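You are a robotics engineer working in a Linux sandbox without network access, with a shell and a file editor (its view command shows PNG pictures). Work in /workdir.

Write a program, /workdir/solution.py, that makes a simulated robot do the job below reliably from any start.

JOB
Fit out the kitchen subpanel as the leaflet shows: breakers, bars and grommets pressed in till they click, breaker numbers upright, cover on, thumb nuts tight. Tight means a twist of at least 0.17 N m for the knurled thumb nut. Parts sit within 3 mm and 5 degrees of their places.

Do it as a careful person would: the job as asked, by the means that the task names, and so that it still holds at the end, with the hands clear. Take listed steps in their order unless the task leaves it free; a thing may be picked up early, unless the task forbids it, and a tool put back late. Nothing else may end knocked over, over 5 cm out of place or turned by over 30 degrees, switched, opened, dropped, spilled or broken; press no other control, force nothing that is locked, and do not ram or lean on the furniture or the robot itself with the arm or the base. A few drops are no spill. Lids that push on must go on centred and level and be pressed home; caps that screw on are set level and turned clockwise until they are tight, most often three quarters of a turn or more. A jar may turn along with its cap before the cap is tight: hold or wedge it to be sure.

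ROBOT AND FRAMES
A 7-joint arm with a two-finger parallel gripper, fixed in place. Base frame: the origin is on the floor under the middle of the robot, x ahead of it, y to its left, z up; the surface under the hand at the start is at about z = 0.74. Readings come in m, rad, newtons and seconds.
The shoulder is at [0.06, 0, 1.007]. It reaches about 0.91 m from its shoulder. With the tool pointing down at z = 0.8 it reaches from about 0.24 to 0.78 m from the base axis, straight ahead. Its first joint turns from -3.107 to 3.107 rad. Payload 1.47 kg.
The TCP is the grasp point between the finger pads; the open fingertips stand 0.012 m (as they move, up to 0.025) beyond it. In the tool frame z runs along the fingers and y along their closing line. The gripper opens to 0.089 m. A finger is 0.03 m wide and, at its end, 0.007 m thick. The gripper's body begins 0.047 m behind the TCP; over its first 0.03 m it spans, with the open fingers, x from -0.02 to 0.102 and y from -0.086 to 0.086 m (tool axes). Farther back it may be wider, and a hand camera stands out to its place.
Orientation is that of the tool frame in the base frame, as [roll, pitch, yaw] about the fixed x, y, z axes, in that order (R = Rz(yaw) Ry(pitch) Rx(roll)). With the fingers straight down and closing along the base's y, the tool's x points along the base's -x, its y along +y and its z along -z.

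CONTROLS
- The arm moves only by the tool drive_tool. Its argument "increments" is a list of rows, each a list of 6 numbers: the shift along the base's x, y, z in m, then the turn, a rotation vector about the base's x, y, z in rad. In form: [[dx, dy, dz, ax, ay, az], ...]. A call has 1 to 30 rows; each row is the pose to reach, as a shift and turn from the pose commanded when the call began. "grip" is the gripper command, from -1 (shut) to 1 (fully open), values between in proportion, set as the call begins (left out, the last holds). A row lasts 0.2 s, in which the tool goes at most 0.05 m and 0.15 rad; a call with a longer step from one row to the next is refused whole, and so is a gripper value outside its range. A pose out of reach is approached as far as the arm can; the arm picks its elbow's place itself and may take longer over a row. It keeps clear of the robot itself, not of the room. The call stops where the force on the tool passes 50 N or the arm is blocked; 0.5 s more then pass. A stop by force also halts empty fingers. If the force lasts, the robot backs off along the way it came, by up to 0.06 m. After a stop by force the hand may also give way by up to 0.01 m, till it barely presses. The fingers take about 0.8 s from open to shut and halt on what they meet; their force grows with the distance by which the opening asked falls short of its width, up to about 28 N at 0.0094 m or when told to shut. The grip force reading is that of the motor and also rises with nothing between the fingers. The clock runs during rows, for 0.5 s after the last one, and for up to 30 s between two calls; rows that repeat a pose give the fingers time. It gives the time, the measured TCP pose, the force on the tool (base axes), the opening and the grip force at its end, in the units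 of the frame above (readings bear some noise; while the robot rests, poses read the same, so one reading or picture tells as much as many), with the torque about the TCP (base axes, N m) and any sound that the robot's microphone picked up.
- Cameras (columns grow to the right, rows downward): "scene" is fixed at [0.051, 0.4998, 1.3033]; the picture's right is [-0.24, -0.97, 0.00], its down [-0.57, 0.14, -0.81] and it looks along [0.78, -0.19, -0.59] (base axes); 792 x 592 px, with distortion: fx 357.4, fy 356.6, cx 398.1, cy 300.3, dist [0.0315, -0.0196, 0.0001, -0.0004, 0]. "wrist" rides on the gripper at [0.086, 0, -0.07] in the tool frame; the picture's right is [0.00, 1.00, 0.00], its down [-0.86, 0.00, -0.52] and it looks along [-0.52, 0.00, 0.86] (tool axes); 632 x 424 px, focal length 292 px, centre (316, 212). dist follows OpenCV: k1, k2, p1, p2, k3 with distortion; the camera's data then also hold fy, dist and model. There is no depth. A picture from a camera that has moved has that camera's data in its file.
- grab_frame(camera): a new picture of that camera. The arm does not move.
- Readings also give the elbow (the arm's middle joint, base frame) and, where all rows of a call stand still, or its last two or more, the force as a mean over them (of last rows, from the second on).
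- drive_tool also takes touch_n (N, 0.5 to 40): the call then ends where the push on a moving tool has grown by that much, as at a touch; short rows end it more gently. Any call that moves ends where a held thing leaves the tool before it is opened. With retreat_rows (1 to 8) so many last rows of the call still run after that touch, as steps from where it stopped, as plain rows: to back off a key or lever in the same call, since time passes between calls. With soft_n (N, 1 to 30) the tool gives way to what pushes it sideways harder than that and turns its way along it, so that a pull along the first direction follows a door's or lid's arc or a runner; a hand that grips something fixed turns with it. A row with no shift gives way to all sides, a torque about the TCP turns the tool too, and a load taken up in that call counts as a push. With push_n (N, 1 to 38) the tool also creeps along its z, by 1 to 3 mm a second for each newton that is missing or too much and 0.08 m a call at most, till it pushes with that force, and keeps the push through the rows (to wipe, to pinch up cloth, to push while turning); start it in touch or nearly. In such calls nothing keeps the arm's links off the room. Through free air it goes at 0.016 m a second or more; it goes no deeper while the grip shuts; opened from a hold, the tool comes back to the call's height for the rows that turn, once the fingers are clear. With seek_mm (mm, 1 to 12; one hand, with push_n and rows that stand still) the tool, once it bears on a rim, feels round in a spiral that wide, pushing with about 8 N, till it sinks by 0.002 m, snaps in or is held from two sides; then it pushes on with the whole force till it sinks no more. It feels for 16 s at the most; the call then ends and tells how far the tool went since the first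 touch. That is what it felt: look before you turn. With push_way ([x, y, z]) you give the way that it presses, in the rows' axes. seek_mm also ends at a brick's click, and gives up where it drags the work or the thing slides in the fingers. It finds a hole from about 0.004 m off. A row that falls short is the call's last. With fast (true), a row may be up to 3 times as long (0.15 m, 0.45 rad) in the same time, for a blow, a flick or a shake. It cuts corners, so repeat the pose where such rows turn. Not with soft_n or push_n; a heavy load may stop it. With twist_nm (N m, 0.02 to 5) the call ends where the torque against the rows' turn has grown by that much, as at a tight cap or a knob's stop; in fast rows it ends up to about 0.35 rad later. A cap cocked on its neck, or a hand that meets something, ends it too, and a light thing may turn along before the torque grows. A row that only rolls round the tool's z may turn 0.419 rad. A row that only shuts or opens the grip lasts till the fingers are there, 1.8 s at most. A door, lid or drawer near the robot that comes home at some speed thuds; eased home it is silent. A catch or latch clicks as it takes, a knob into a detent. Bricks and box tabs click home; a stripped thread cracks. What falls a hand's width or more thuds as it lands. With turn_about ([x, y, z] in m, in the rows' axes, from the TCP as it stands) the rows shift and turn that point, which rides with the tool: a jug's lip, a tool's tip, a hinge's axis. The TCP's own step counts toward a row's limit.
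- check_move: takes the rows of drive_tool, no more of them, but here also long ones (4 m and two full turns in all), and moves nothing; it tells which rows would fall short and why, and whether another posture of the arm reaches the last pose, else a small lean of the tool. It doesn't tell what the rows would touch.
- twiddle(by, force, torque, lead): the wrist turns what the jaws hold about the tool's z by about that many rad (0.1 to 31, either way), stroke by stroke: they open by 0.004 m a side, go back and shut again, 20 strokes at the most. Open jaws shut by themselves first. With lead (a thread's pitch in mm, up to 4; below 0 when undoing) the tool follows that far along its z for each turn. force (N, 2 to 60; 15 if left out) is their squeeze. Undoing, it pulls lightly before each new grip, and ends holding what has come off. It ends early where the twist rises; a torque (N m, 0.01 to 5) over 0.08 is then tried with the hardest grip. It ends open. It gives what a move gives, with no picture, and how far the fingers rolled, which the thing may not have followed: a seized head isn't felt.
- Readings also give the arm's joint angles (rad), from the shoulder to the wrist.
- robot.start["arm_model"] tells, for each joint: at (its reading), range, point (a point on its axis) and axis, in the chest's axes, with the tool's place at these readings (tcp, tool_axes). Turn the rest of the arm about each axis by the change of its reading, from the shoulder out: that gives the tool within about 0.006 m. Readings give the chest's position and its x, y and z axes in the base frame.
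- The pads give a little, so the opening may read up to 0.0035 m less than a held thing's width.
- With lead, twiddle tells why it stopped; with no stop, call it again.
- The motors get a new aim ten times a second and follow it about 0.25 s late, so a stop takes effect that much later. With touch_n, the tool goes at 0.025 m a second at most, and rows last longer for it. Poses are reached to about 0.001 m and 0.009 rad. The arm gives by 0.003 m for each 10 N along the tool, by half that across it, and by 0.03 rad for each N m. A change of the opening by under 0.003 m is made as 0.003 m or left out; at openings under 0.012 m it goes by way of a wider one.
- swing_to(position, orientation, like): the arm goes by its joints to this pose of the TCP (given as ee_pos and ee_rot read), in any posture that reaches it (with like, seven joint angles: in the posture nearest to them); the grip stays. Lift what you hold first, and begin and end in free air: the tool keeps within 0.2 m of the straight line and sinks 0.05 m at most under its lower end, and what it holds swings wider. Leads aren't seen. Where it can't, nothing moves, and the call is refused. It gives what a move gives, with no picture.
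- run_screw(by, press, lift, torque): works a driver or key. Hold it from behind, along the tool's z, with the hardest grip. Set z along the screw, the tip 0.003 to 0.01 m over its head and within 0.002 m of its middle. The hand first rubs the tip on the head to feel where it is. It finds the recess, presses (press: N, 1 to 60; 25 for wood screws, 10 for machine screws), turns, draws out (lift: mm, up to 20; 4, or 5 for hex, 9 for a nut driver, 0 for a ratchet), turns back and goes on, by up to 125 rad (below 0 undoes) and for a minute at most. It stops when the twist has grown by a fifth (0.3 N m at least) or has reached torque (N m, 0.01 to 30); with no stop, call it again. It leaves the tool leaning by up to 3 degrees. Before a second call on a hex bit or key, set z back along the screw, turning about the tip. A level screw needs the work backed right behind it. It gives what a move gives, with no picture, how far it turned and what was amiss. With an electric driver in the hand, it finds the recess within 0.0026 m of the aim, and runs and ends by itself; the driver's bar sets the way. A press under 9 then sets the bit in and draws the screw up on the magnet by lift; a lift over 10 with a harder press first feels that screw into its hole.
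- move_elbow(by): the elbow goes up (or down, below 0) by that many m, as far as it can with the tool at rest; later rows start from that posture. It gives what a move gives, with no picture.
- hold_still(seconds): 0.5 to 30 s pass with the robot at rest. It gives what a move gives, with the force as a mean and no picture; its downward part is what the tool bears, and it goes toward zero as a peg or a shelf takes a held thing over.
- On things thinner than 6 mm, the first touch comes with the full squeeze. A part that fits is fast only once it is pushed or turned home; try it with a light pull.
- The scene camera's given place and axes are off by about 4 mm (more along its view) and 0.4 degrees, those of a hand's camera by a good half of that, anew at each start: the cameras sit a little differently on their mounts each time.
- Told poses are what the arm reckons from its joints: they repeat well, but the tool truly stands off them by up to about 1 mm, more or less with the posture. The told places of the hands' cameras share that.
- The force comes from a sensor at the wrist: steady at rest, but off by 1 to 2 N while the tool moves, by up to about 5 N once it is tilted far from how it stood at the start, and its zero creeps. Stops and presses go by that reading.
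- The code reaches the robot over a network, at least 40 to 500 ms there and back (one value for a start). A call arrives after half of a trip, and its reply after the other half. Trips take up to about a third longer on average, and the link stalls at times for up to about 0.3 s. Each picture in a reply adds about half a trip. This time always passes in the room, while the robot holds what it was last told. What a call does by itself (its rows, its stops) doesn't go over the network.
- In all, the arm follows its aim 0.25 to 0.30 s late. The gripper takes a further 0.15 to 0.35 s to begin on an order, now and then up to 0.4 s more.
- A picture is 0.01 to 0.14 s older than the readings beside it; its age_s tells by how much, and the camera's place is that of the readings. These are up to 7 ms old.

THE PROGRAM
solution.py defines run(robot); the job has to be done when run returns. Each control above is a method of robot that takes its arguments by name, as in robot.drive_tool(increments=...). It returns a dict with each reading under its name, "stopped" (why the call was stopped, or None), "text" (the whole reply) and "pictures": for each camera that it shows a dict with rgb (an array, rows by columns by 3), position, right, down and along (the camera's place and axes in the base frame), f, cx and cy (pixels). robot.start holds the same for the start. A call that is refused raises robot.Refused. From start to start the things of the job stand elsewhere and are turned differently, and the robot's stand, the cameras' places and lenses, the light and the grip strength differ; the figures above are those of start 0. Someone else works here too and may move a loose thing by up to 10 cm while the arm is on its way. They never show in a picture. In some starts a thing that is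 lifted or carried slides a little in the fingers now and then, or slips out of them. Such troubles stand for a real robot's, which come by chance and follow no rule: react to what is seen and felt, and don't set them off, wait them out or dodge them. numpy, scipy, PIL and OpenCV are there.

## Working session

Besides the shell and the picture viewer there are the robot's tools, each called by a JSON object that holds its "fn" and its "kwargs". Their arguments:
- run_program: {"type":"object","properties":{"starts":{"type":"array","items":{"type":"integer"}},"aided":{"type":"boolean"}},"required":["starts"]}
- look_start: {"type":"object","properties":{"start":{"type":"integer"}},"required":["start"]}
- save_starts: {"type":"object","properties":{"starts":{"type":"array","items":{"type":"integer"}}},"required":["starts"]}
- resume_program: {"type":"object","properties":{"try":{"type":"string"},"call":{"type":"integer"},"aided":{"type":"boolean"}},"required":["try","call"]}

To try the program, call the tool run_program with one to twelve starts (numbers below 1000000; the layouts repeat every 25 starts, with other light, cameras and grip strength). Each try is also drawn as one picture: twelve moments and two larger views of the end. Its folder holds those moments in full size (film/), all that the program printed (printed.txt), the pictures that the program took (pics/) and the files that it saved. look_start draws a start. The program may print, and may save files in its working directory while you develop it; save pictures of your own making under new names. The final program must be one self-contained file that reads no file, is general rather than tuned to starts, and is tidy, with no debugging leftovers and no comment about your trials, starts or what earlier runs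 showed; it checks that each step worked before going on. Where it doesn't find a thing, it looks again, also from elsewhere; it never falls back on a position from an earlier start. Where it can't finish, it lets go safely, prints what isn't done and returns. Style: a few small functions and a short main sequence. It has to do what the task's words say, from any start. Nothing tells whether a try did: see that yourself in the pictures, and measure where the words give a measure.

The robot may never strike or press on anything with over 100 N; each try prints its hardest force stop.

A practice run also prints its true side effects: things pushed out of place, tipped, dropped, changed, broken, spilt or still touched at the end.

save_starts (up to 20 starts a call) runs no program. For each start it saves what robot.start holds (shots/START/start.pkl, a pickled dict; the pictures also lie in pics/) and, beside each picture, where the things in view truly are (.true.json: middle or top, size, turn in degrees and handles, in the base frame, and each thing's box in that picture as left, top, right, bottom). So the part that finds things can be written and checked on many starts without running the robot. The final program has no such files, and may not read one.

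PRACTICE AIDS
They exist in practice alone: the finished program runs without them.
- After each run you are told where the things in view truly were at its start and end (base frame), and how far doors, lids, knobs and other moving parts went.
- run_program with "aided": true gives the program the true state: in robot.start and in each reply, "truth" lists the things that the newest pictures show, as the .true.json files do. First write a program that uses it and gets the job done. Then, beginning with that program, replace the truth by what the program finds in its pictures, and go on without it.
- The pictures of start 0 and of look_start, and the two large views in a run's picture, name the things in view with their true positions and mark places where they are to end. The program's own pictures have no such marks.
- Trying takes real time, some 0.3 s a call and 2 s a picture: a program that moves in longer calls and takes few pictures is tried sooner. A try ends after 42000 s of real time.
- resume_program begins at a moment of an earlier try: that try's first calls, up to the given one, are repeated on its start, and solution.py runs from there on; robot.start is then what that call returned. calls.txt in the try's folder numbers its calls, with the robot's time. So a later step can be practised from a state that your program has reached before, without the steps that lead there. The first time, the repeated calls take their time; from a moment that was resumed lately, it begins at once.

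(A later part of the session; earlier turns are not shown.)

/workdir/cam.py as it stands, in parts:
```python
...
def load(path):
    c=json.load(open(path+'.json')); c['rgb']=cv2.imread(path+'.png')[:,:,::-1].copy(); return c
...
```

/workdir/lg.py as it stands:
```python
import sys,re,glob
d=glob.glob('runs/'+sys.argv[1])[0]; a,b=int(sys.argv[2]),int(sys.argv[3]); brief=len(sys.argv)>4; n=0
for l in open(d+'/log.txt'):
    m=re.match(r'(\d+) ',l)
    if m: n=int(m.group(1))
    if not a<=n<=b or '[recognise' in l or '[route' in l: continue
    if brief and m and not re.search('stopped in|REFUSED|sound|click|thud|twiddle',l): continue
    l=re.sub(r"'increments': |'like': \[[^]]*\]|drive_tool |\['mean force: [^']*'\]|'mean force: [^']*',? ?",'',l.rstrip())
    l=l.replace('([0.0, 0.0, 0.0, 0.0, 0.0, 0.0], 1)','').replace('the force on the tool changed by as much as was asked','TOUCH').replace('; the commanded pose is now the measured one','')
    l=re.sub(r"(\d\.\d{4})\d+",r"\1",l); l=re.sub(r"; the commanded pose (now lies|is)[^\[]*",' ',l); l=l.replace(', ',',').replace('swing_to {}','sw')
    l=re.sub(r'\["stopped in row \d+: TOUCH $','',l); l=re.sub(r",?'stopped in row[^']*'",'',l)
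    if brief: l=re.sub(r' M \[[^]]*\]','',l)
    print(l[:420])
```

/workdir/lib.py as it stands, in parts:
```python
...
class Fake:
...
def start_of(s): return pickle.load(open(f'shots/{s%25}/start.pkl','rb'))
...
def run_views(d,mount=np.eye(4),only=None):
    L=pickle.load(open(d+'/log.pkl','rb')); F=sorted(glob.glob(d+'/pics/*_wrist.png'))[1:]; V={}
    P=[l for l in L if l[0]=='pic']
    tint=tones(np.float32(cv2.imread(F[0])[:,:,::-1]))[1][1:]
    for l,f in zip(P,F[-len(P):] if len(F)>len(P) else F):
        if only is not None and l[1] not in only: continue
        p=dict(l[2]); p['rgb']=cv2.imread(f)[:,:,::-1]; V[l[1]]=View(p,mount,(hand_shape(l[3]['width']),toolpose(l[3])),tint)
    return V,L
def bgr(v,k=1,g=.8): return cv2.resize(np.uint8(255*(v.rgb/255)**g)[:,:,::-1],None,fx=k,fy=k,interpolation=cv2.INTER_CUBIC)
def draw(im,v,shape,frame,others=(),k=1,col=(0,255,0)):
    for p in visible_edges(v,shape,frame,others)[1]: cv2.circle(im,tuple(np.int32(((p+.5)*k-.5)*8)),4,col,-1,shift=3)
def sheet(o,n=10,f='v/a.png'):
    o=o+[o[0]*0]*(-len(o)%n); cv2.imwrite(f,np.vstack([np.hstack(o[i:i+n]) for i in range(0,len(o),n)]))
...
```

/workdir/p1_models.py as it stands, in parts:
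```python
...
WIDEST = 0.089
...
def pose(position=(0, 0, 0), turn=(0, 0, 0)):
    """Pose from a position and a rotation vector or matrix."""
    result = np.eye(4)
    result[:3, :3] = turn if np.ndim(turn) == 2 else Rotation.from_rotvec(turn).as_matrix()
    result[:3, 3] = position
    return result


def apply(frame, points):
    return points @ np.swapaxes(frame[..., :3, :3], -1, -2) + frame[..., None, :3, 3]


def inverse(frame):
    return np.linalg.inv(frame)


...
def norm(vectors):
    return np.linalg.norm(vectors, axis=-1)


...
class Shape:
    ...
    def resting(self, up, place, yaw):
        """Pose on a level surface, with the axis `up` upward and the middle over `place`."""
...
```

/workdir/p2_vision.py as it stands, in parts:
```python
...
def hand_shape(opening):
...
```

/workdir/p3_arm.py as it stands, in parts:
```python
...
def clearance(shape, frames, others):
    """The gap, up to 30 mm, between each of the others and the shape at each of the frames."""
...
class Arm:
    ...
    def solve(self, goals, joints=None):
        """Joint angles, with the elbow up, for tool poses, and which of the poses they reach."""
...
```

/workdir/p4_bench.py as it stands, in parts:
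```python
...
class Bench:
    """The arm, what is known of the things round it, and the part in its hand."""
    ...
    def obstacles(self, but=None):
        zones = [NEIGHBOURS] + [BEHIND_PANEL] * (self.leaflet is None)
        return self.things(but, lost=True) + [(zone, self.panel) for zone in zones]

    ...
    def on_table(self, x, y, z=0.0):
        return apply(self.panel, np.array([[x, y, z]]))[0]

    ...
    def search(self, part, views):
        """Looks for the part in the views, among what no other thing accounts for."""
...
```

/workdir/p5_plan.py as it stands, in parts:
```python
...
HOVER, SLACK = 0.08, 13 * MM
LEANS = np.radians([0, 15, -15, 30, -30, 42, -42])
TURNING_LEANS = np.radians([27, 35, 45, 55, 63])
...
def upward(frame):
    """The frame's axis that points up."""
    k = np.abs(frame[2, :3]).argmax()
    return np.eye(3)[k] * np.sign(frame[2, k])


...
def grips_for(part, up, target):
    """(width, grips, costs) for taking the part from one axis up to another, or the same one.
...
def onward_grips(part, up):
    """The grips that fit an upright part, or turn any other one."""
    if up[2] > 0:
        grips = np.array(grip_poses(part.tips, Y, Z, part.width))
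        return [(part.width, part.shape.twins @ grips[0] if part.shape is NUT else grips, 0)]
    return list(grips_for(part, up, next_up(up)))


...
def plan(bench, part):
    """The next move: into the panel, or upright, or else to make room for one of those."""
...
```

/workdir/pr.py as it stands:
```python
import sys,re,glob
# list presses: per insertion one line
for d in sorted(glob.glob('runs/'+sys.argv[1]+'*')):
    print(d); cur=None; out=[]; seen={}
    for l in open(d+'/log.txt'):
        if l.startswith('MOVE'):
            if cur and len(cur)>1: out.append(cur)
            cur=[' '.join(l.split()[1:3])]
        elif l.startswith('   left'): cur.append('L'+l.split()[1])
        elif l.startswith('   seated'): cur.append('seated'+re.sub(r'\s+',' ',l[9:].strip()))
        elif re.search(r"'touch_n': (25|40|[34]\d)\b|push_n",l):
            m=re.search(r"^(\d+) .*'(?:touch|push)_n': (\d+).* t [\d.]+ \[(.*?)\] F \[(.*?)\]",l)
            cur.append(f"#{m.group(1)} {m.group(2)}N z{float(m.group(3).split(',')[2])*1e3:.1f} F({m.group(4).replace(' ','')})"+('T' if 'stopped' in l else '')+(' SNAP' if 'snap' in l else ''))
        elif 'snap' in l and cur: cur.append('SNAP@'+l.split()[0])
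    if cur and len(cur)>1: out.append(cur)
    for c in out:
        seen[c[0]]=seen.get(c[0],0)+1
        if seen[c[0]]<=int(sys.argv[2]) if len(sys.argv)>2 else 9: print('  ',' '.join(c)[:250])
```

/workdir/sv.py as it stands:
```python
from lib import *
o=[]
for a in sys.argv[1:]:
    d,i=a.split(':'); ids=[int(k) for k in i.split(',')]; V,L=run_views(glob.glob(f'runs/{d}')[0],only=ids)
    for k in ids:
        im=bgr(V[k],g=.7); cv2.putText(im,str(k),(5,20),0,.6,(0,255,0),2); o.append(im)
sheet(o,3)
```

View /workdir/runs/014_start22/film.png

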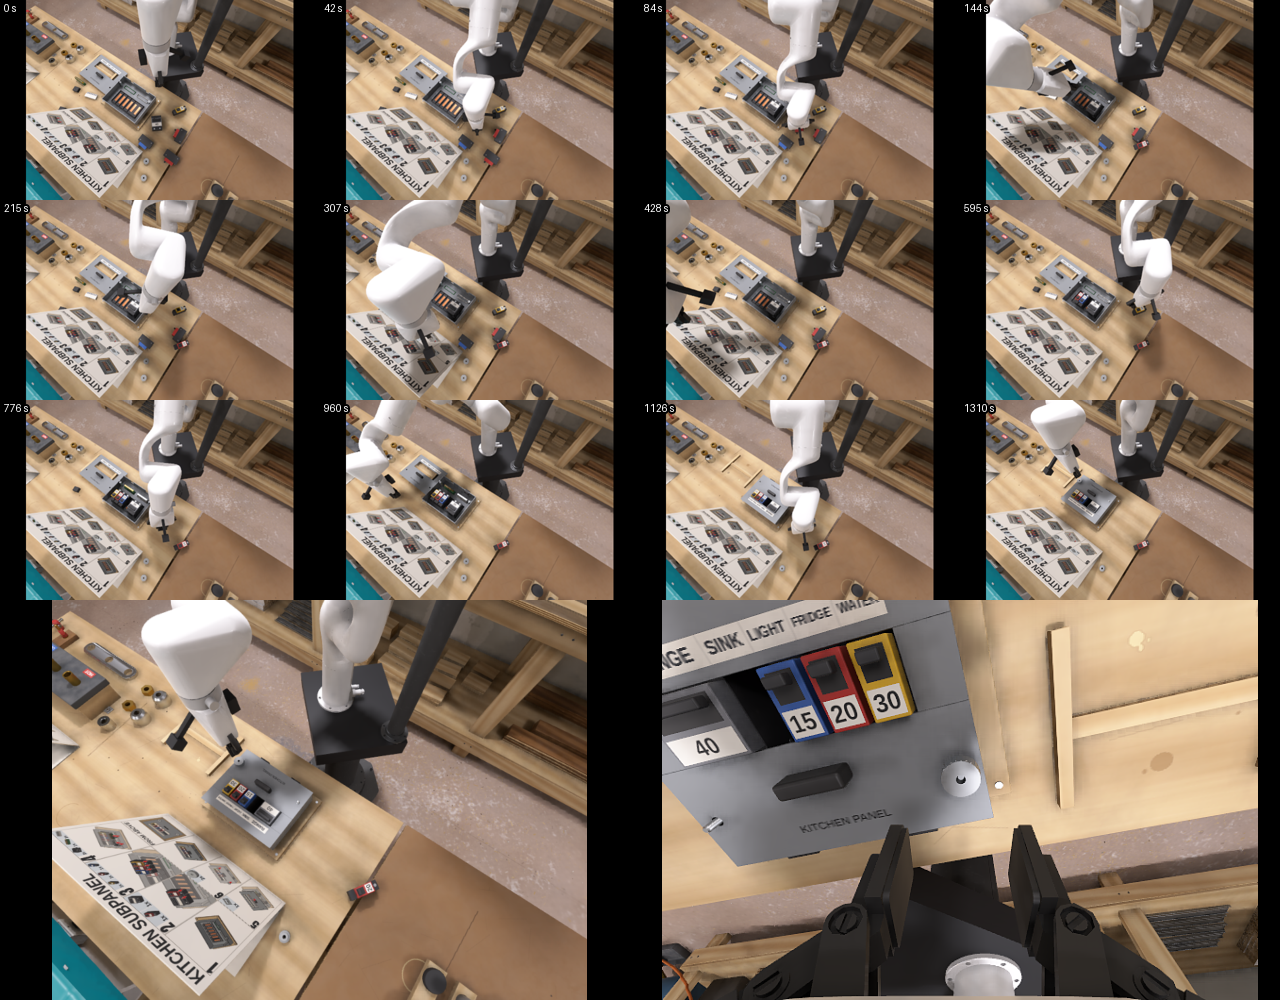

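```bash
cd /workdir && cat > tr.py <<'E'
import sys,pickle,glob,numpy as np
# truth of things whose name has the word, per picture, only when changed
d=glob.glob('runs/'+sys.argv[1])[0]; L=pickle.load(open(d+'/log.pkl','rb')); a,b=int(sys.argv[3]),int(sys.argv[4]); seen=set()
for e in L:
    if e[0]=='pic' and a<=e[1]<=b:
        for t in e[4] or []:
            k=(t['name'],tuple(t['centre']),t['yaw'],t['tilt'],tuple(t['foot_top_z']))
            if sys.argv[2] in t['name'] and k not in seen: seen.add(k); print(e[1],*k)
E
python3 tr.py 014_start22 "red br" 0 260; python3 tr.py 014_start22 "nut" 500 600 | grep knurl; python3 tr.py 014_start23 "bar" 0 260; python3 lg.py 014_start22 40 80 | cut -c1-170 | grep -vE "^[0-9]+ \{"
```

```text
3 red breaker (0.178, 0.687, 0.752) -101.0 90 (0.74, 0.764)
3 red breaker (0.112, 0.581, 0.752) 140.0 90 (0.74, 0.764)
37 red breaker (0.209, 0.526, 0.832) -4.0 90 (0.82, 0.845)
43 red breaker (0.209, 0.528, 0.752) -89.0 90 (0.74, 0.764)
51 red breaker (-0.074, 0.64, 0.852) 0.0 1 (0.821, 0.884)
59 red breaker (-0.073, 0.64, 0.771) 0.0 0 (0.74, 0.802)
66 red breaker (0.111, 0.633, 0.771) -79.0 0 (0.74, 0.802)
66 red breaker (0.117, 0.574, 0.752) 134.0 90 (0.74, 0.764)
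502 knurled thumb nut (0.315, 0.746, 0.748) -104.0 0 (0.74, 0.756)
502 knurled thumb nut (0.295, 0.678, 0.748) -142.0 0 (0.74, 0.756)
3 white neutral bar (0.579, 0.047, 0.747) 169.0 90 (0.74, 0.754)
3 green ground bar (0.651, -0.046, 0.747) 95.0 90 (0.74, 0.754)
154 white neutral bar (0.349, 0.555, 0.835) -120.0 0 (0.82, 0.85)
162 white neutral bar (0.35, 0.554, 0.755) -120.0 0 (0.74, 0.77)
168 white neutral bar (0.389, 0.303, 0.85) -90.0 0 (0.835, 0.865)
177 white neutral bar (0.39, 0.303, 0.77) -90.0 0 (0.755, 0.785)
183 green ground bar (0.59, -0.084, 0.827) 90.0 90 (0.82, 0.834)
189 green ground bar (0.589, -0.084, 0.747) 90.0 90 (0.74, 0.754)
197 green ground bar (0.589, -0.085, 0.836) 0.0 0 (0.821, 0.851)
205 green ground bar (0.59, -0.084, 0.755) 0.0 0 (0.74, 0.77)
213 green ground bar (0.389, 0.208, 0.849) 90.0 0 (0.834, 0.864)
230 green ground bar (0.39, 0.207, 0.77) 90.0 0 (0.755, 0.785)
41 sw t 88.5 [0.2076,0.5207,0.8451] F [-1.0,-2.8,0.0] M [0.35,-0.12,0.09] w 0.0885 0.1 0.01
43 pic
   [sight 0.5s] ('left red breaker',([-197.6,8.4,10.9],[0.1,-45.2,-90.0]))
MOVE left red breaker 75 2.0 False tilt -35
47 sw t 99.8 [0.0394,0.6115,0.9002] F [-0.7,-0.3,-0.1] M [0.07,-0.15,-0.04] w 0.0753 27.6 0.06
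48 sw t 101.2 [-0.0288,0.6479,0.9159] F [-0.4,-0.1,0.3] M [0.01,-0.17,-0.04] w 0.0753 27.7 0.06
49 sw t 102.4 [-0.0625,0.6402,0.8437] F [-0.8,0.2,0.5] M [0.0,-0.25,-0.01] w 0.0753 27.8 0.07
51 pic
   gauge 0.56 [-0.3 -0.2 -0.5 -0.6 -7.  -0.5] 0.6 [-0.3 -0.2 -0.7 -0.6 -9.2 -0.8]
55 sw t 113.6 [-0.0814,0.6518,0.8854] F [-0.6,0.1,1.2] M [0.0,-0.15,-0.03] w 0.0885 0.2 0.05
56 sw t 115.5 [-0.0863,0.649,0.8915] F [-0.2,-0.3,1.4] M [0.06,-0.11,-0.06] w 0.0885 0.0 0.02
57 sw t 116.9 [-0.0745,0.6399,0.8842] F [0.1,0.1,-0.3] M [-0.02,0.03,0.0] w 0.0885 0.0 0.04
59 pic
   [sight 0.4s] ('left red breaker',([-499.6,-88.7,-0.5],[44.7,-0.1,0.0]))
MOVE left red breaker 45 0.7 True tilt 0
63 sw t 127.4 [0.1798,0.5738,0.9147] F [8.9,-0.1,3.0] M [0.02,0.92,0.06] w 0.0243 1.4 0.48 the held thing left the tool ['heard: thud']
TROUBLE left red breaker it slipped out of the fingers
65 sw t 130.8 [0.1981,0.5903,0.9668] F [-0.5,-1.1,1.8] M [0.18,-0.16,-0.11] w 0.0 23.0 0.06
66 pic
   [search 1.1s] ('left red breaker',None)
   [search 0.0s] ('green bar',None)
67 sw t 137.4 [0.0114,0.6402,0.9825] F [0.1,0.3,0.0] M [-0.05,0.01,-0.01] w 0.0 22.9 0.0
68 pic
   [search 0.7s] ('left red breaker',None)
   [search 0.0s] ('green bar',None)
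69 sw t 144.2 [0.3769,0.3643,0.9654] F [-0.4,-0.6,1.8] M [0.14,-0.17,-0.07] w 0.0 22.6 0.07
70 pic
   [search 0.7s] ('left red breaker',None)
   [search 0.3s] ('green bar',None)
71 sw t 147.6 [0.1441,0.5266,0.9654] F [-0.4,-0.8,1.2] M [0.15,-0.11,-0.08] w 0.0 22.7 0.06
72 pic
   [search 1.0s] ('left red breaker',None)
   [search 0.0s] ('green bar',None)
73 sw t 150.5 [0.3318,0.6439,1.0279] F [0.9,2.2,0.5] M [-0.3,0.05,0.22] w 0.0 23.2 0.0
74 pic
   [search 1.3s] ('left red breaker',None)
   [search 0.0s] ('green bar',None)
75 sw t 154.8 [0.3762,0.5863,1.0157] F [1.0,1.9,0.6] M [-0.28,0.1,0.16] w 0.0 22.5 0.03
76 sw t 157.3 [0.4669,0.4099,0.9714] F [0.2,0.3,0.9] M [-0.06,0.0,-0.01] w 0.0 22.8 0.01
77 sw t 160.1 [0.5198,0.1513,0.9662] F [-0.8,-1.9,0.6] M [0.31,-0.11,-0.01] w 0.0 22.4 0.02
78 pic
   [search 0.0s] ('left red breaker',None)
   [search 0.3s] ('green bar',None)
79 sw t 162.1 [0.6851,0.1802,0.9525] F [0.2,-0.3,0.4] M [0.04,0.04,0.0] w 0.0 22.9 0.01
80 pic
   [search 0.0s] ('left red breaker',None)
   [search 0.0s] ('green bar',None)
TROUBLE left red breaker it was not found
```

```bash
cd /workdir && python3 lg.py 014_start20 80 110 | grep -E "pic|search|TROUBLE" | head -20 | cut -c1-150; python3 lg.py 014_start20 0 20 | grep search | cut -c1-120;  python3 lg.py 014_start22 534 545 | cut -c1-150; python3 sv.py 014_start22:66,68,72 014_start20:9,11,93; cat lib.py ts.py
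```

```text
81 pic
87 pic
   [search 0.0s] ('blue breaker',None)
89 pic
   [search 0.0s] ('blue breaker',None)
91 pic
   [search 0.0s] ('blue breaker',None)
93 pic
   [search 0.0s] ('blue breaker',None)
95 pic
   [search 0.0s] ('blue breaker',None)
97 pic
   [search 0.0s] ('blue breaker',None)
TROUBLE blue breaker it was not found
99 pic
   [search 0.0s] ('blue breaker',None)
101 pic
   [search 0.0s] ('blue breaker',None)
103 pic
   [search 0.0s] ('blue breaker',None)
   [search 0.5s] ('left red breaker',([17.3,-123.4,11.4],[179.5,85.4,89.5]))
   [search 0.1s] ('blue breaker',None)
   [search 0.4s] ('right red breaker',([-193.4,21.3,11.9],[0.1,32.9,-90.0]))
   [search 0.5s] ('yellow breaker',([-234.6,-133.7,11.9],[0.4,-83.8,-90.4]))
   [search 0.3s] ('green bar',([298.8,253.2,7.0],[89.9,32.2,89.9]))
   [search 0.3s] ('cover',([288.4,-55.1,12.3],[0.0,-0.0,-0.0]))
   [search 0.4s] ('grey breaker',([-358.8,-76.7,-0.1],[175.1,-0.0,-0.0]))
   [search 0.4s] ('white bar',([405.5,165.4,7.0],[-89.9,11.5,-90.0]))
   [search 0.6s] ('left grommet',([322.3,118.8,8.2],[-89.9,62.2,-89.9]))
   [search 0.6s] ('right grommet',([201.3,86.7,8.2],[89.8,-72.3,90.1]))
   [search 0.3s] ('left nut',([-304.5,74.5,0.1],[90.0,-0.0,-0.0]))
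   [search 0.3s] ('right nut',([-118.1,138.5,0.1],[90.0,-0.0,-0.0]))
534 {([0.0,0.0,80.0,0.0,0.0,0.0],4)} t 1027.1 [0.3036,0.7426,0.9389] F [1.9,1.4,-2.3] M [-0.12,0.0,-0.01] w 0.0 22.7
TROUBLE left nut it slipped out of the fingers
535 sw t 1028.6 [0.2923,0.6878,0.9582] F [1.4,0.3,-0.9] M [-0.06,0.1,0.04] w 0.0 23.0 0.03
536 sw t 1029.7 [0.2917,0.6599,0.9732] F [1.3,0.3,0.0] M [-0.05,0.17,0.02] w 0.0 22.5 0.04
537 sw t 1031.4 [0.3039,0.615,1.0226] F [0.4,0.5,0.6] M [-0.08,0.07,0.01] w 0.0 23.0 0.03
538 pic
   [search 1.6s] ('left nut',([-267.9,233.7,16.1],[123.1,0.1,-179.9]))
TROUBLE left nut there is no way to take it
539 sw t 1036.8 [0.2691,0.629,0.9658] F [0.3,-1.0,-0.8] M [0.1,0.0,0.11] w 0.0 22.1 0.01
540 pic
TROUBLE left nut there is no way to take it
541 sw t 1042.5 [0.2692,0.5912,0.9656] F [1.7,2.8,0.0] M [-0.37,0.22,0.16] w 0.0 22.7 0.1
542 pic
TROUBLE left nut there is no way to take it
543 sw t 1045.8 [0.2835,0.5567,0.9652] F [1.0,2.7,0.7] M [-0.41,0.12,0.15] w 0.0 22.7 0.08
544 pic
TROUBLE left nut there is no way to take it
545 sw t 1052.0 [0.2491,0.5712,0.9654] F [0.7,-0.4,-1.2] M [0.02,-0.03,0.06] w 0.0 22.6 0.02
import pickle,glob,time,sys,json,os
exec(''.join(open(f).read() for f in sorted(glob.glob('p[1-9]_*.py'))))
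class Fake:
    class Refused(Exception): pass
    def __init__(s,st): s.start=st
def start_of(s): return pickle.load(open(f'shots/{s%25}/start.pkl','rb'))
def truth(s):
    T={}
    for f in glob.glob(f'shots/{s%25}/pics/*.true.json'):
        J=json.load(open(f))
        for t in (J if isinstance(J,list) else J['things']): T[t['name'],tuple(t['centre'])]=t
    return list(T.values())
def toolpose(r): return pose(r['ee_pos'],Rotation.from_euler('xyz',r['ee_rot']).as_matrix())
def run_views(d,mount=np.eye(4),only=None):
    L=pickle.load(open(d+'/log.pkl','rb')); F=sorted(glob.glob(d+'/pics/*_wrist.png'))[1:]; V={}
    P=[l for l in L if l[0]=='pic']
    tint=tones(np.float32(cv2.imread(F[0])[:,:,::-1]))[1][1:]
    for l,f in zip(P,F[-len(P):] if len(F)>len(P) else F):
        if only is not None and l[1] not in only: continue
        p=dict(l[2]); p['rgb']=cv2.imread(f)[:,:,::-1]; V[l[1]]=View(p,mount,(hand_shape(l[3]['width']),toolpose(l[3])),tint)
    return V,L
def bgr(v,k=1,g=.8): return cv2.resize(np.uint8(255*(v.rgb/255)**g)[:,:,::-1],None,fx=k,fy=k,interpolation=cv2.INTER_CUBIC)
def draw(im,v,shape,frame,others=(),k=1,col=(0,255,0)):
    for p in visible_edges(v,shape,frame,others)[1]: cv2.circle(im,tuple(np.int32(((p+.5)*k-.5)*8)),4,col,-1,shift=3)
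def sheet(o,n=10,f='v/a.png'):
    o=o+[o[0]*0]*(-len(o)%n); cv2.imwrite(f,np.vstack([np.hstack(o[i:i+n]) for i in range(0,len(o),n)]))
def crop(v,sh,fr,txt,c,size=190,oth=(),dr=True):
    px=v.project(np.array(c)); r=int(sh.size*.62*v.focal/((c-v.eye)@v.camera[:3,2]))+3; k=size/(2*r)
    M=np.array([[k,0,size/2-k*px[0]],[0,k,size/2-k*px[1]]]); im=cv2.warpAffine(bgr(v,g=.7),M,(size,size),flags=cv2.INTER_CUBIC)
    if fr is not None and dr:
        for p in visible_edges(v,sh,fr,oth)[1]: cv2.circle(im,tuple(np.int32((M@np.r_[p,1])*8)),5,(0,255,0),-1,shift=3)
    cv2.putText(im,txt,(2,12),0,.42,(0,0,0),3);cv2.putText(im,txt,(2,12),0,.42,(255,255,255),1); return im
def key(p): return {'left':p.name.split()[1] if ' ' in p.name else '','right':p.name.split()[-1 if 'red' not in p.name else 1] if ' ' in p.name else ''}.get(p.name.split()[0],p.name.split()[0]).replace('nut','thumb').replace('cover','panel cover')
from lib import *
S=pickle.load(open('v/states.pkl','rb')) if os.path.exists('v/states.pkl') else {}
for d in sys.argv[1:]:
    s=int(d.split('start')[1]); V,L=run_views(d); _,panel,mount,leaf,frames,*_=[l for l in L if l[0]=='state'][0]; T=truth(s)
    b=Bench(Fake(start_of(s))); b.panel,b.mount=panel,mount; vs=list(V.values())[:7]
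    for v in vs: v.mount(mount)
    t=time.time(); b.find_leaflet(vs[0])
    sc={}; allsc={}
    import lib; _r=lib.recognise
    for p in sorted(b.parts,key=lambda p:(p.shape.key in (GREY,PALE),-p.shape.size)):
        got=[]
        def recognise(*a,**k):
            r=_r(*a,**k); got.append(r[0]); return r
        lib.recognise=recognise; b.search(p,vs); sc[p.name]=max(got,default=0); allsc[p.name]=got
    lib.recognise=_r; o=[]
    for p in b.parts:
        c=[np.array(x['centre']) for x in T if key(p) in x['name']]
        e='MISS' if p.frame is None else f'{min([norm(p.middle-x) for x in c],default=np.nan)*1e3:.0f}'
        o.append(f"{p.name[:2]}{p.name.split()[-1][:3]}:{sc[p.name]:.2f}/{e}")
    lf=[x for x in T if 'subpanel leaf' in x['name']]
    le='' if not lf or b.leaflet is None else (np.round((b.leaflet[:2,3]+.0965*b.leaflet[:2,1]/norm(b.leaflet[:2,1])-lf[0]['centre'][:2])*1e3),round(np.degrees(np.arctan2(b.leaflet[1,0],b.leaflet[0,0]))-lf[0]['yaw']))
    print(s,f'{time.time()-t:.0f}s',round(panel[2,3],4),*o,le)
    S[s%25]=(panel,b.leaflet,[p.frame for p in b.parts])
pickle.dump(S,open('v/states.pkl','wb'))
```

View /workdir/v/a.png

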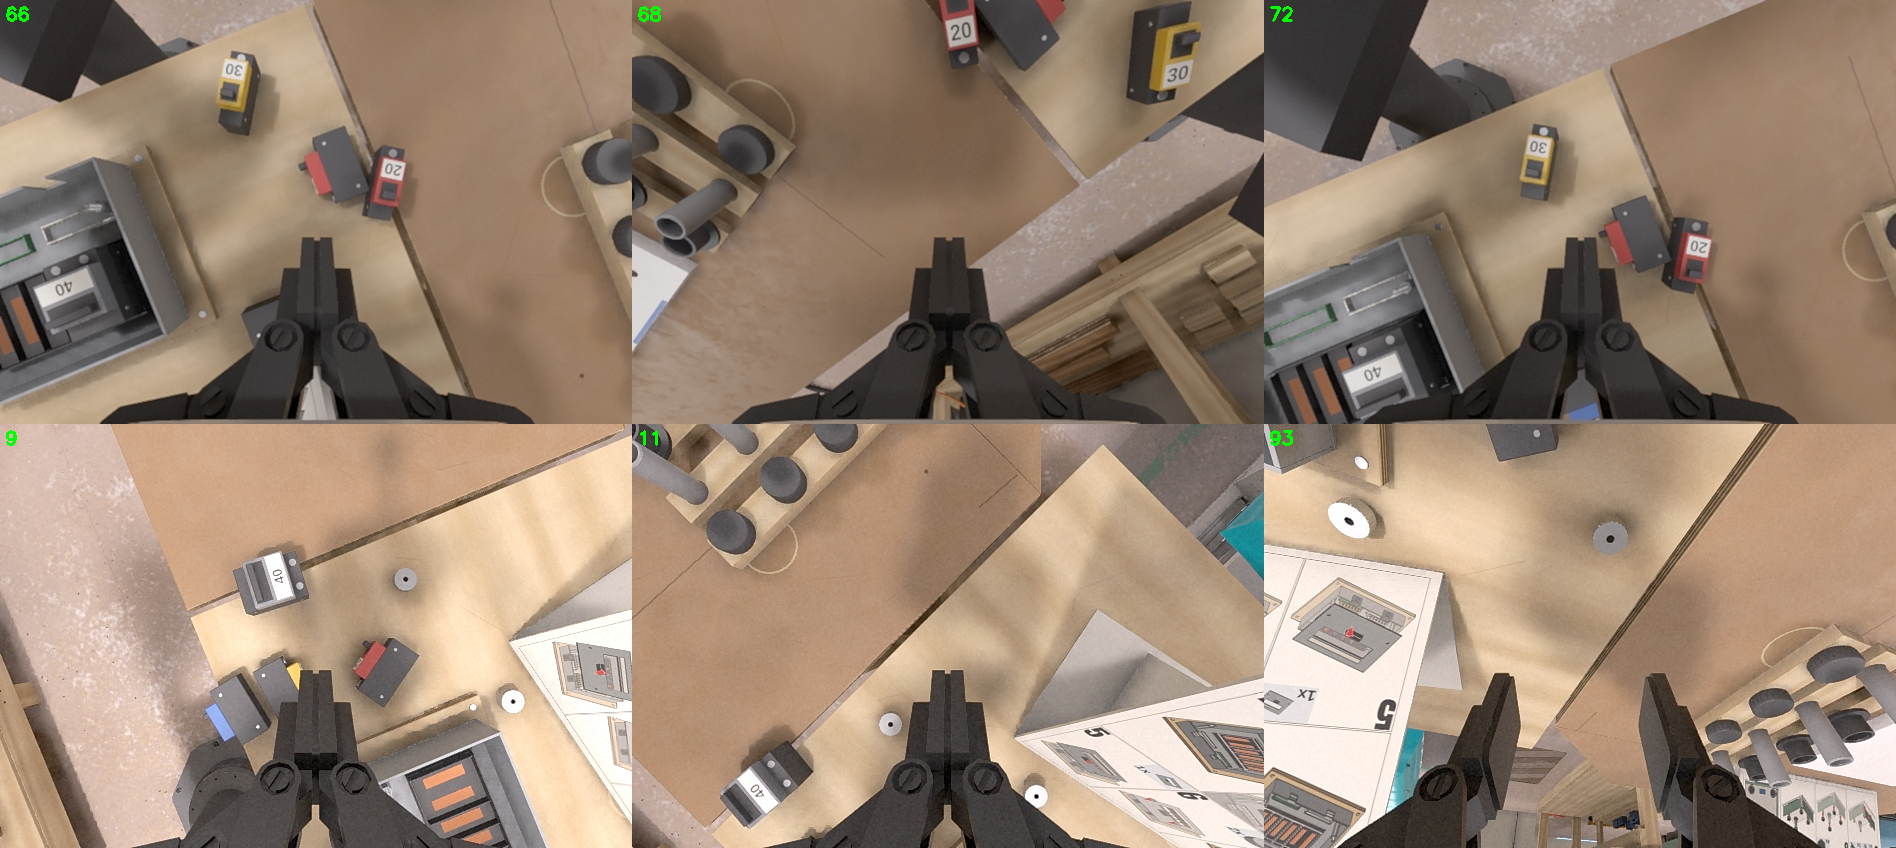

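```bash
cd /workdir && cat > td.py <<'E'
from lib import *
import lib
def bench_at(run,n):
    d=glob.glob('runs/'+run)[0]; s=int(d.split('start')[1]); L=pickle.load(open(d+'/log.pkl','rb'))
    st=[l for l in L if l[0]!='pic' and l[5]<=n][-1]
    b=Bench(Fake(start_of(s))); b.panel,b.mount,b.leaflet=st[1:4]
    for p,f in zip(b.parts,st[4]):
        p.frame,p.lost=f,f is None
        p.fitted=f is not None and norm(f[:3,3]-(b.panel@p.seat)[:3,3])<.003
    return b,d
if __name__=='__main__':
    b,d=bench_at(sys.argv[1],int(sys.argv[3].split(',')[0])); part=b.parts[int(sys.argv[2])]; part.lost=True
    ids=[int(x) for x in sys.argv[3].split(',')]; V,_=run_views(d,b.mount,ids); o=[]
    _r=recognise
    def rec(view,shape,place,*a,**k):
        r=_r(view,shape,place,*a,**k); print('   seed',(apply(inverse(b.panel),place[None])[0]*1e3).round(),round(r[0],2),None if r[1] is None else ((inverse(b.panel)@r[1])[:3,3]*1e3).round()); return r
    lib.recognise=rec
    for i in ids:
        print(i); part.lost=True; b.search(part,[V[i]]); im=bgr(V[i])
        if not part.lost: draw(im,V[i],part.shape,part.frame)
        o+=[im,cv2.cvtColor(np.uint8(127+127*V[i].maps[...,part.shape.key]),cv2.COLOR_GRAY2BGR)]
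    sheet(o,2)
E
python3 td.py 014_start22 1 66,72
```

```text
66
   seed [-366.   46.    0.] 0 None
   seed [-298.    2.    0.] 0 None
72
   seed [-366.   50.    0.] 0 None
   seed [-298.    2.    0.] 0 None
```

View /workdir/v/a.png

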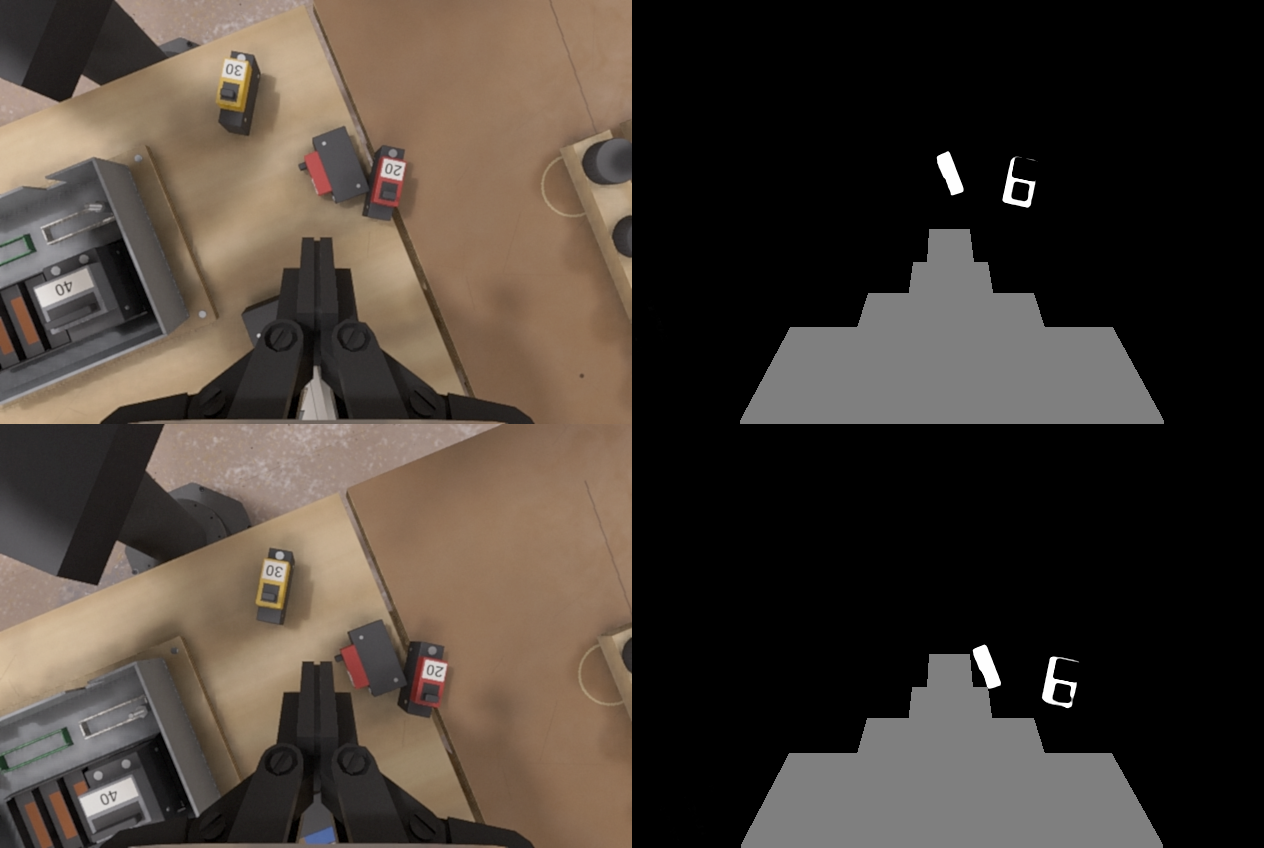

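```bash
cd /workdir
grep -h -A1 "twiddle" runs/014_start18/log.txt | grep -v "^--" | cut -c1-900 | sed -e 's/joint angles.*//' | head -8; for s in 19 20 21 22 23; do grep -h "   height" runs/014_start$s/log.txt | cut -c1-90 | sed -e 's/  */ /g'| awk '{print $2}' | tr '\n' ' '; echo; done; grep -h twiddle runs/014_start*/log.txt | grep -oE " w 0.0[0-9]+ [0-9.]+ +[a-z].*" | cut -c1-200;  python3 tr.py 014_start22 "white" 330 360; python3 tr.py 014_start23 "grommet" 355 380;  python3 lg.py 014_start22 333 345 | cut -c1-150
```

```text
624 twiddle {'by': 12.57, 'force': 20, 'torque': 0.24, 'lead': 1.0} t 1526.9 [0.1674, 0.5315, 0.8383] F [0.4, 0.2, 0.4] M [-0.03, 0.06, 0.04] w 0.0393 0.0   ['fingers rolled: 12.566', 'strokes: 6']
   height 5.1 [-0.6  2.3  5.5 -0.4 -5.6 -2.7] 
626 twiddle {'by': 12.57, 'force': 20, 'torque': 0.24, 'lead': 1.0} t 1579.2 [0.1676, 0.5319, 0.8362] F [0.3, 0.2, 0.2] M [-0.02, 0.05, 0.05] w 0.0384 0.2   ['fingers rolled: 12.566', 'strokes: 6']
   height 3.1 [ -0.4   2.7   3.4   3.3 -10.8 -10.7] 
628 twiddle {'by': 12.57, 'force': 20, 'torque': 0.24, 'lead': 1.0} t 1638.7 [0.1677, 0.5318, 0.8337] F [0.2, 0.1, 0.4] M [-0.02, 0.03, 0.05] w 0.0384 0.0  the twist at the wrist rose to the torque asked for ['fingers rolled: 12.095', 'strokes: 7']
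   height 1.2 [ -0.3   2.6   0.9   3.3  -4.3 111.3] 'clock: 1638.7\nee_pos: [0.1677, 0.5318, 0.8337]\nee_rot: [3.135, -0.005, 1.421]\nforce: [0.2, 0.1, 0.4]\nmean force: [0.14, 0.13, 0.38]\nmoment: [-0.02, 0.03, 0.05]\nwidth: 0.0384\nfinger_force: 0.0\n
656 twiddle {'by': 12.57, 'force': 20, 'torque': 0.24, 'lead': 1.0} t 1748.0 [0.3115, 0.3873, 0.8393] F [0.4, 0.5, 0.8] M [-0.07, 0.05, 0.05] w 0.0408 0.0   ['fingers rolled: 12.566', 'strokes: 6']
   height 5.2 [ -1.2   0.4   5.4   2.  -11.3 -15.4] 
4.8 2.8 0.9 5.6 3.6 1.6 1.5 
5.0 3.0 1.0 1.0 5.4 3.4 1.5 
5.1 3.1 1.1 1.1 6.0 4.0 2.0 2.0 
5.2 3.2 1.2 1.2 
5.7 3.7 1.7 1.7 5.8 3.8 1.9 
 w 0.0384 0.0  the twist at the wrist rose to the torque asked for ['fingers rolled: 12.095', 'strokes: 7']
 w 0.0384 0.0  the twist at the wrist rose to the torque asked for ['fingers rolled: 0.367', 'strokes: 2']
 w 0.0385 0.0  the twist at the wrist rose to the torque asked for ['fingers rolled: 12.06', 'strokes: 7']
 w 0.0403 0.1  the twist at the wrist rose to the torque asked for ['fingers rolled: 0.628', 'strokes: 2']
 w 0.0381 0.1  the twist at the wrist rose to the torque asked for ['fingers rolled: 0.017', 'strokes: 2']
 w 0.0383 0.0  the twist at the wrist rose to the torque asked for ['fingers rolled: 12.078', 'strokes: 7']
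 w 0.0384 0.1  the twist at the wrist rose to the torque asked for ['fingers rolled: 0.017', 'strokes: 2']
 w 0.0384 0.0  the twist at the wrist rose to the torque asked for ['fingers rolled: 0.175', 'strokes: 2']
 w 0.0384 0.0  the twist at the wrist rose to the torque asked for ['fingers rolled: 0.175', 'strokes: 2']
 w 0.0381 0.1  the twist at the wrist rose to the torque asked for ['fingers rolled: 0.017', 'strokes: 2']
 w 0.0381 0.1  the twist at the wrist rose to the torque asked for ['fingers rolled: 12.217', 'strokes: 7']
336 white neutral bar (0.195, 0.54, 0.827) -60.0 90 (0.819, 0.834)
344 white neutral bar (0.195, 0.541, 0.747) -60.0 90 (0.74, 0.754)
349 white neutral bar (0.141, 0.508, 0.747) -60.0 90 (0.74, 0.754)
360 white neutral bar (0.11, 0.456, 0.835) -60.0 0 (0.82, 0.85)
365 cable grommet (0.587, -0.084, 0.754) -90.0 0 (0.74, 0.768)
365 cable grommet (0.352, 0.31, 0.788) 90.0 0 (0.774, 0.802)
374 cable grommet (0.612, -0.005, 0.754) -93.0 0 (0.74, 0.768)
333 sw t 646.0 [0.2088,0.5383,0.8646] F [0.0,-0.2,-0.7] M [0.04,0.01,0.0] w 0.03 27.4 0.03
334 sw t 646.9 [0.1939,0.5415,0.8486] F [0.2,-0.1,-0.4] M [0.0,0.02,0.0] w 0.03 27.9 0.02
335 {} t 647.8 [0.1936,0.5415,0.8486] F [-0.1,-0.1,-0.3] M [0.01,-0.02,0.0] w 0.03 27.9
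336 pic
   gauge 0.57 [-0.4 -0.4  0.7 -1.3  4.9  5.5] 0.58 [-0.5 -0.4  0.8 -1.3  3.8  5.7]
337 {([0.2,0.6,-85.3,-4.9,-1.3,5.5],10),'touch_n': 3} t 652.9 [0.1944,0.5416,0.7691] F [0.3,-0.2,0.7] M [0.03,0.01,-0.01] w 0.03 27.9  stopped in row 
338 {,'grip': -0.03} t 654.2 [0.1944,0.5415,0.769] F [0.1,0.1,0.1] M [-0.01,0.02,0.0] w 0.0429 0.1
339 {([0.0,0.0,80.0,0.0,0.0,0.0],4)} t 655.7 [0.1943,0.5415,0.8494] F [0.4,-0.4,0.3] M [0.06,0.07,-0.01] w 0.0429 0.1
340 sw t 657.3 [0.2059,0.5615,0.9051] F [0.7,0.7,-0.5] M [-0.1,0.06,0.02] w 0.0429 0.0 0.01
341 sw t 658.4 [0.2024,0.5622,0.9065] F [1.1,0.8,-1.8] M [-0.06,0.01,0.02] w 0.0429 0.0 0.01
342 sw t 659.7 [0.1849,0.5354,0.8459] F [1.3,1.1,-1.3] M [-0.09,0.05,0.03] w 0.0429 0.0 0.01
343 {,'grip': 1.0} t 661.1 [0.185,0.5356,0.8462] F [1.3,0.9,-1.6] M [-0.07,0.02,0.04] w 0.0888 0.1
344 pic
   [sight 0.3s] ('white bar',([-235.8,44.9,6.7],[-89.8,75.3,-89.8]))
MOVE white bar 70 2.1 False tilt -35
345 {([0.6,-0.1,-80.3,0.1,-0.2,6.9],5),'touch_n': 6,'grip': 0.87} t 666.0 [0.1859,0.5358,0.7657] F [1.0,1.1,-1.8] M [-0.07,-0.03,0.01] w 0.0828 0.1
```

```bash
cd /workdir && cat > tq.py <<'E'
from td import *
b,d=bench_at(sys.argv[1],int(sys.argv[3])); part=b.parts[int(sys.argv[2])]
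if len(sys.argv)>4:
    x,y,yaw=map(float,sys.argv[4].split(',')); part.frame=part.shape.resting(-Z,b.on_table(x,y),yaw)
loc=inverse(b.panel); print('part',((loc@part.frame)[:3,3]*1e3).round(),'r',norm((part.middle-b.arm.points[0])[:2]),'leaflet',((loc@b.leaflet)[:3,3]*1e3).round(), 'up',upward(part.frame))
up=upward(part.frame)
for name,G in (('onward',onward_grips(part,up)),('shift',grips_for(part,up,up))):
  for width,poses,extra in G:
    tools=part.frame@poses; oth=b.obstacles(part); hand=hand_shape(min(width+SLACK,WIDEST))
    g=np.min([clearance(sh,pose(h*Z)@tools,oth) for sh,h in ((hand,0),(hand,.045),(hand_shape(WIDEST),HOVER))],0)
    low,r=b.arm.solve(tools); hi,r2=b.arm.solve(pose(HOVER*Z)@tools,low)
    print(name,round(width*1e3),len(poses),'reach',(r&r2).sum(),'gap of those',(g.min(0)[r&r2]*1e3).round(),'by',set(g.argmin(0)[r&r2]),len(oth))
t=time.time()
try: m=plan(b,part); print(m.part.name,m.width,m.cost)
except Trouble as e: print(e)
print(time.time()-t)
E
python3 tq.py 014_start21 5 300; python3 tq.py 014_start22 10 538 -0.268,0.234,0 | cut -c1-200; python3 lg.py 014_start21 263 275 | cut -c1-120 | head; python3 sv.py 014_start21:3,15,13
```

```text
part [340. 242.   7.] r 0.7789247178332792 leaflet [ 62. 194.  -1.] up [0. 1. 0.]
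onward 70 4 reach 0 gap of those [] by set() 14
shift 70 30 reach 5 gap of those [-20. -18. -20. -21. -21.] by {np.int64(1)} 14
shift 30 34 reach 0 gap of those [] by set() 14
there is no way to take it
0.26090049743652344
part [-268.  234.   16.] r 0.7507702938166686 leaflet [-29. 179.  -1.] up [-0. -0. -1.]
onward 27 4 reach 2 gap of those [-52. -57.] by {np.int64(1)} 14
shift 27 34 reach 10 gap of those [-58. -58. -55. -55. -53. -53. -53. -53. -54. -54.] by {np.int64(1)} 14
shift 27 34 reach 14 gap of those [-47. -47. -51. -51. -43. -43. -62. -62. -60. -60. -58. -58. -58. -58.] by {np.int64(1)} 14
shift 27 34 reach 5 gap of those [-44. -44. -49. -48. -51.] by {np.int64(1)} 14
shift 27 34 reach 14 gap of those [-49. -49. -49. -49. -49. -49. -60. -60. -67. -67. -70. -70. -68. -68.] by {np.int64(1)} 14
shift 27 34 reach 7 gap of those [-39. -40. -37. -41. -41. -35. -35.] by {np.int64(1)} 14
shift 27 34 reach 8 gap of those [-64. -64. -64. -64. -71. -71. -72. -72.] by {np.int64(1)} 14
shift 27 34 reach 8 gap of those [-23.  -4. -18.  -8.  -4.  -4.  -8.  -8.] by {np.int64(1), np.int64(12)} 14
shift 27 34 reach 14 gap of those [-33. -22. -30. -15. -37. -27. -16. -10. -12.  -5.  -5.  -5.  -5.  -5.] by {np.int64(1), np.int64(12)} 14
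shift 27 34 reach 0 gap of those [] by set() 14
shift 27 34 reach 14 gap of those [-30. -30. -25. -25. -33. -33. -20. -20. -13. -13. -12. -12.  -9.  -9.] by {np.int64(1)} 14
shift 27 34 reach 0 gap of those [] by set() 14
shift 27 34 reach 14 gap of those [-32. -32. -32. -32. -32. -32. -27. -27. -21. -21. -22. -22. -16. -16.] by {np.int64(1)} 14
there is no way to take it
1.6663596630096436
263 {,'grip': 0.16} t 595.1 [0.3744,0.4236,0.8245] F [-0.2,-0.4,0.6] M [0.07,-0.03,0.01] w 0.0512 0.1
264 {([0.0,0.0,80.0,0.0,0.0,0.0],4)} t 596.8 [0.3741,0.4238,0.9052] F [-0.3,-0.3,0.4] M [0.05,-0.04,-0.01] w 0.0512 0.0
TROUBLE white bar there is no way to take it
265 sw t 599.3 [0.4115,0.4236,0.9639] F [-0.6,-0.2,-0.1] M [0.03,-0.07,-0.01] w 0.0512 0.0 0.06
266 pic
TROUBLE white bar there is no way to take it
267 sw t 606.7 [0.4113,0.3938,0.9653] F [0.0,-0.4,0.6] M [0.09,0.01,0.0] w 0.0512 0.0 0.02
268 pic
TROUBLE white bar there is no way to take it
269 sw t 614.4 [0.4454,0.408,0.9641] F [-0.4,0.0,0.5] M [0.02,-0.08,0.01] w 0.0512 0.1 0.18Traceback (most recent call last):
  File "/workdir/sv.py", line 6, in <module>
    im=bgr(V[k],g=.7); cv2.putText(im,str(k),(5,20),0,.6,(0,255,0),2); o.append(im)
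           ~^^^
KeyError: 13
```

```bash
cd /workdir && cat tp.py && sed -i 's/LEANS = np.radians(\[0, 15, -15, 30, -30, 42, -42\])/LEANS = np.radians([0, 15, -15, 30, -30, 42, -42, 53, -53, 63, -63])/' p5_plan.py && python3 tq.py 014_start21 5 300 | cut -c1-200; python3 tq.py 014_start22 10 538 -0.268,0.234,0 | tail -2; python3 sv.py 014_start21:3,266,268
```

```text
from lib import *
S=pickle.load(open('v/states.pkl','rb'))
for s in map(int,sys.argv[1:]):
    panel,leaf,fr=S[s]; b=Bench(Fake(start_of(s))); b.panel,b.leaflet=panel,leaf
    for p,f in zip(b.parts,fr): p.frame=f; p.lost=f is None
    o=[]; t0=time.time(); n=0
    for p in b.parts:
        if p.frame is None: continue
        txt=p.name[:2]+p.name.split()[-1][:2]+':'
        for k in range(4):
            n+=1
            try: m=plan(b,p)
            except Trouble: m=None
            if m is None: txt+='FAIL'; p.frame=b.panel@p.seat; break
            T=p.frame@m.grip; lean=np.degrees(np.arccos(np.clip(-T[2,2],-1,1)))*np.sign(T[2,0]+1e-6)
            g=inverse(b.panel)@m.goal
            txt+=f"[{m.width*1e3:.0f} {lean:.0f} c{m.cost:.1f}"+('' if m.final else f" {g[0,3]:.2f},{g[1,3]:.2f}")+']'
            m.part.frame=m.goal
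            if m.final: p.fitted=True; break
        o.append(txt)
    print(s,f'{time.time()-t0:.0f}s',n,' '.join(o))
part [340. 242.   7.] r 0.7789247178332792 leaflet [ 62. 194.  -1.] up [0. 1. 0.]
onward 70 4 reach 0 gap of those [] by set() 14
shift 70 38 reach 5 gap of those [-20. -18. -20. -21. -21.] by {np.int64(1)} 14
shift 30 42 reach 0 gap of those [] by set() 14
there is no way to take it
0.27330803871154785
right nut 0.027 5.776187990009737
2.182833671569824
```

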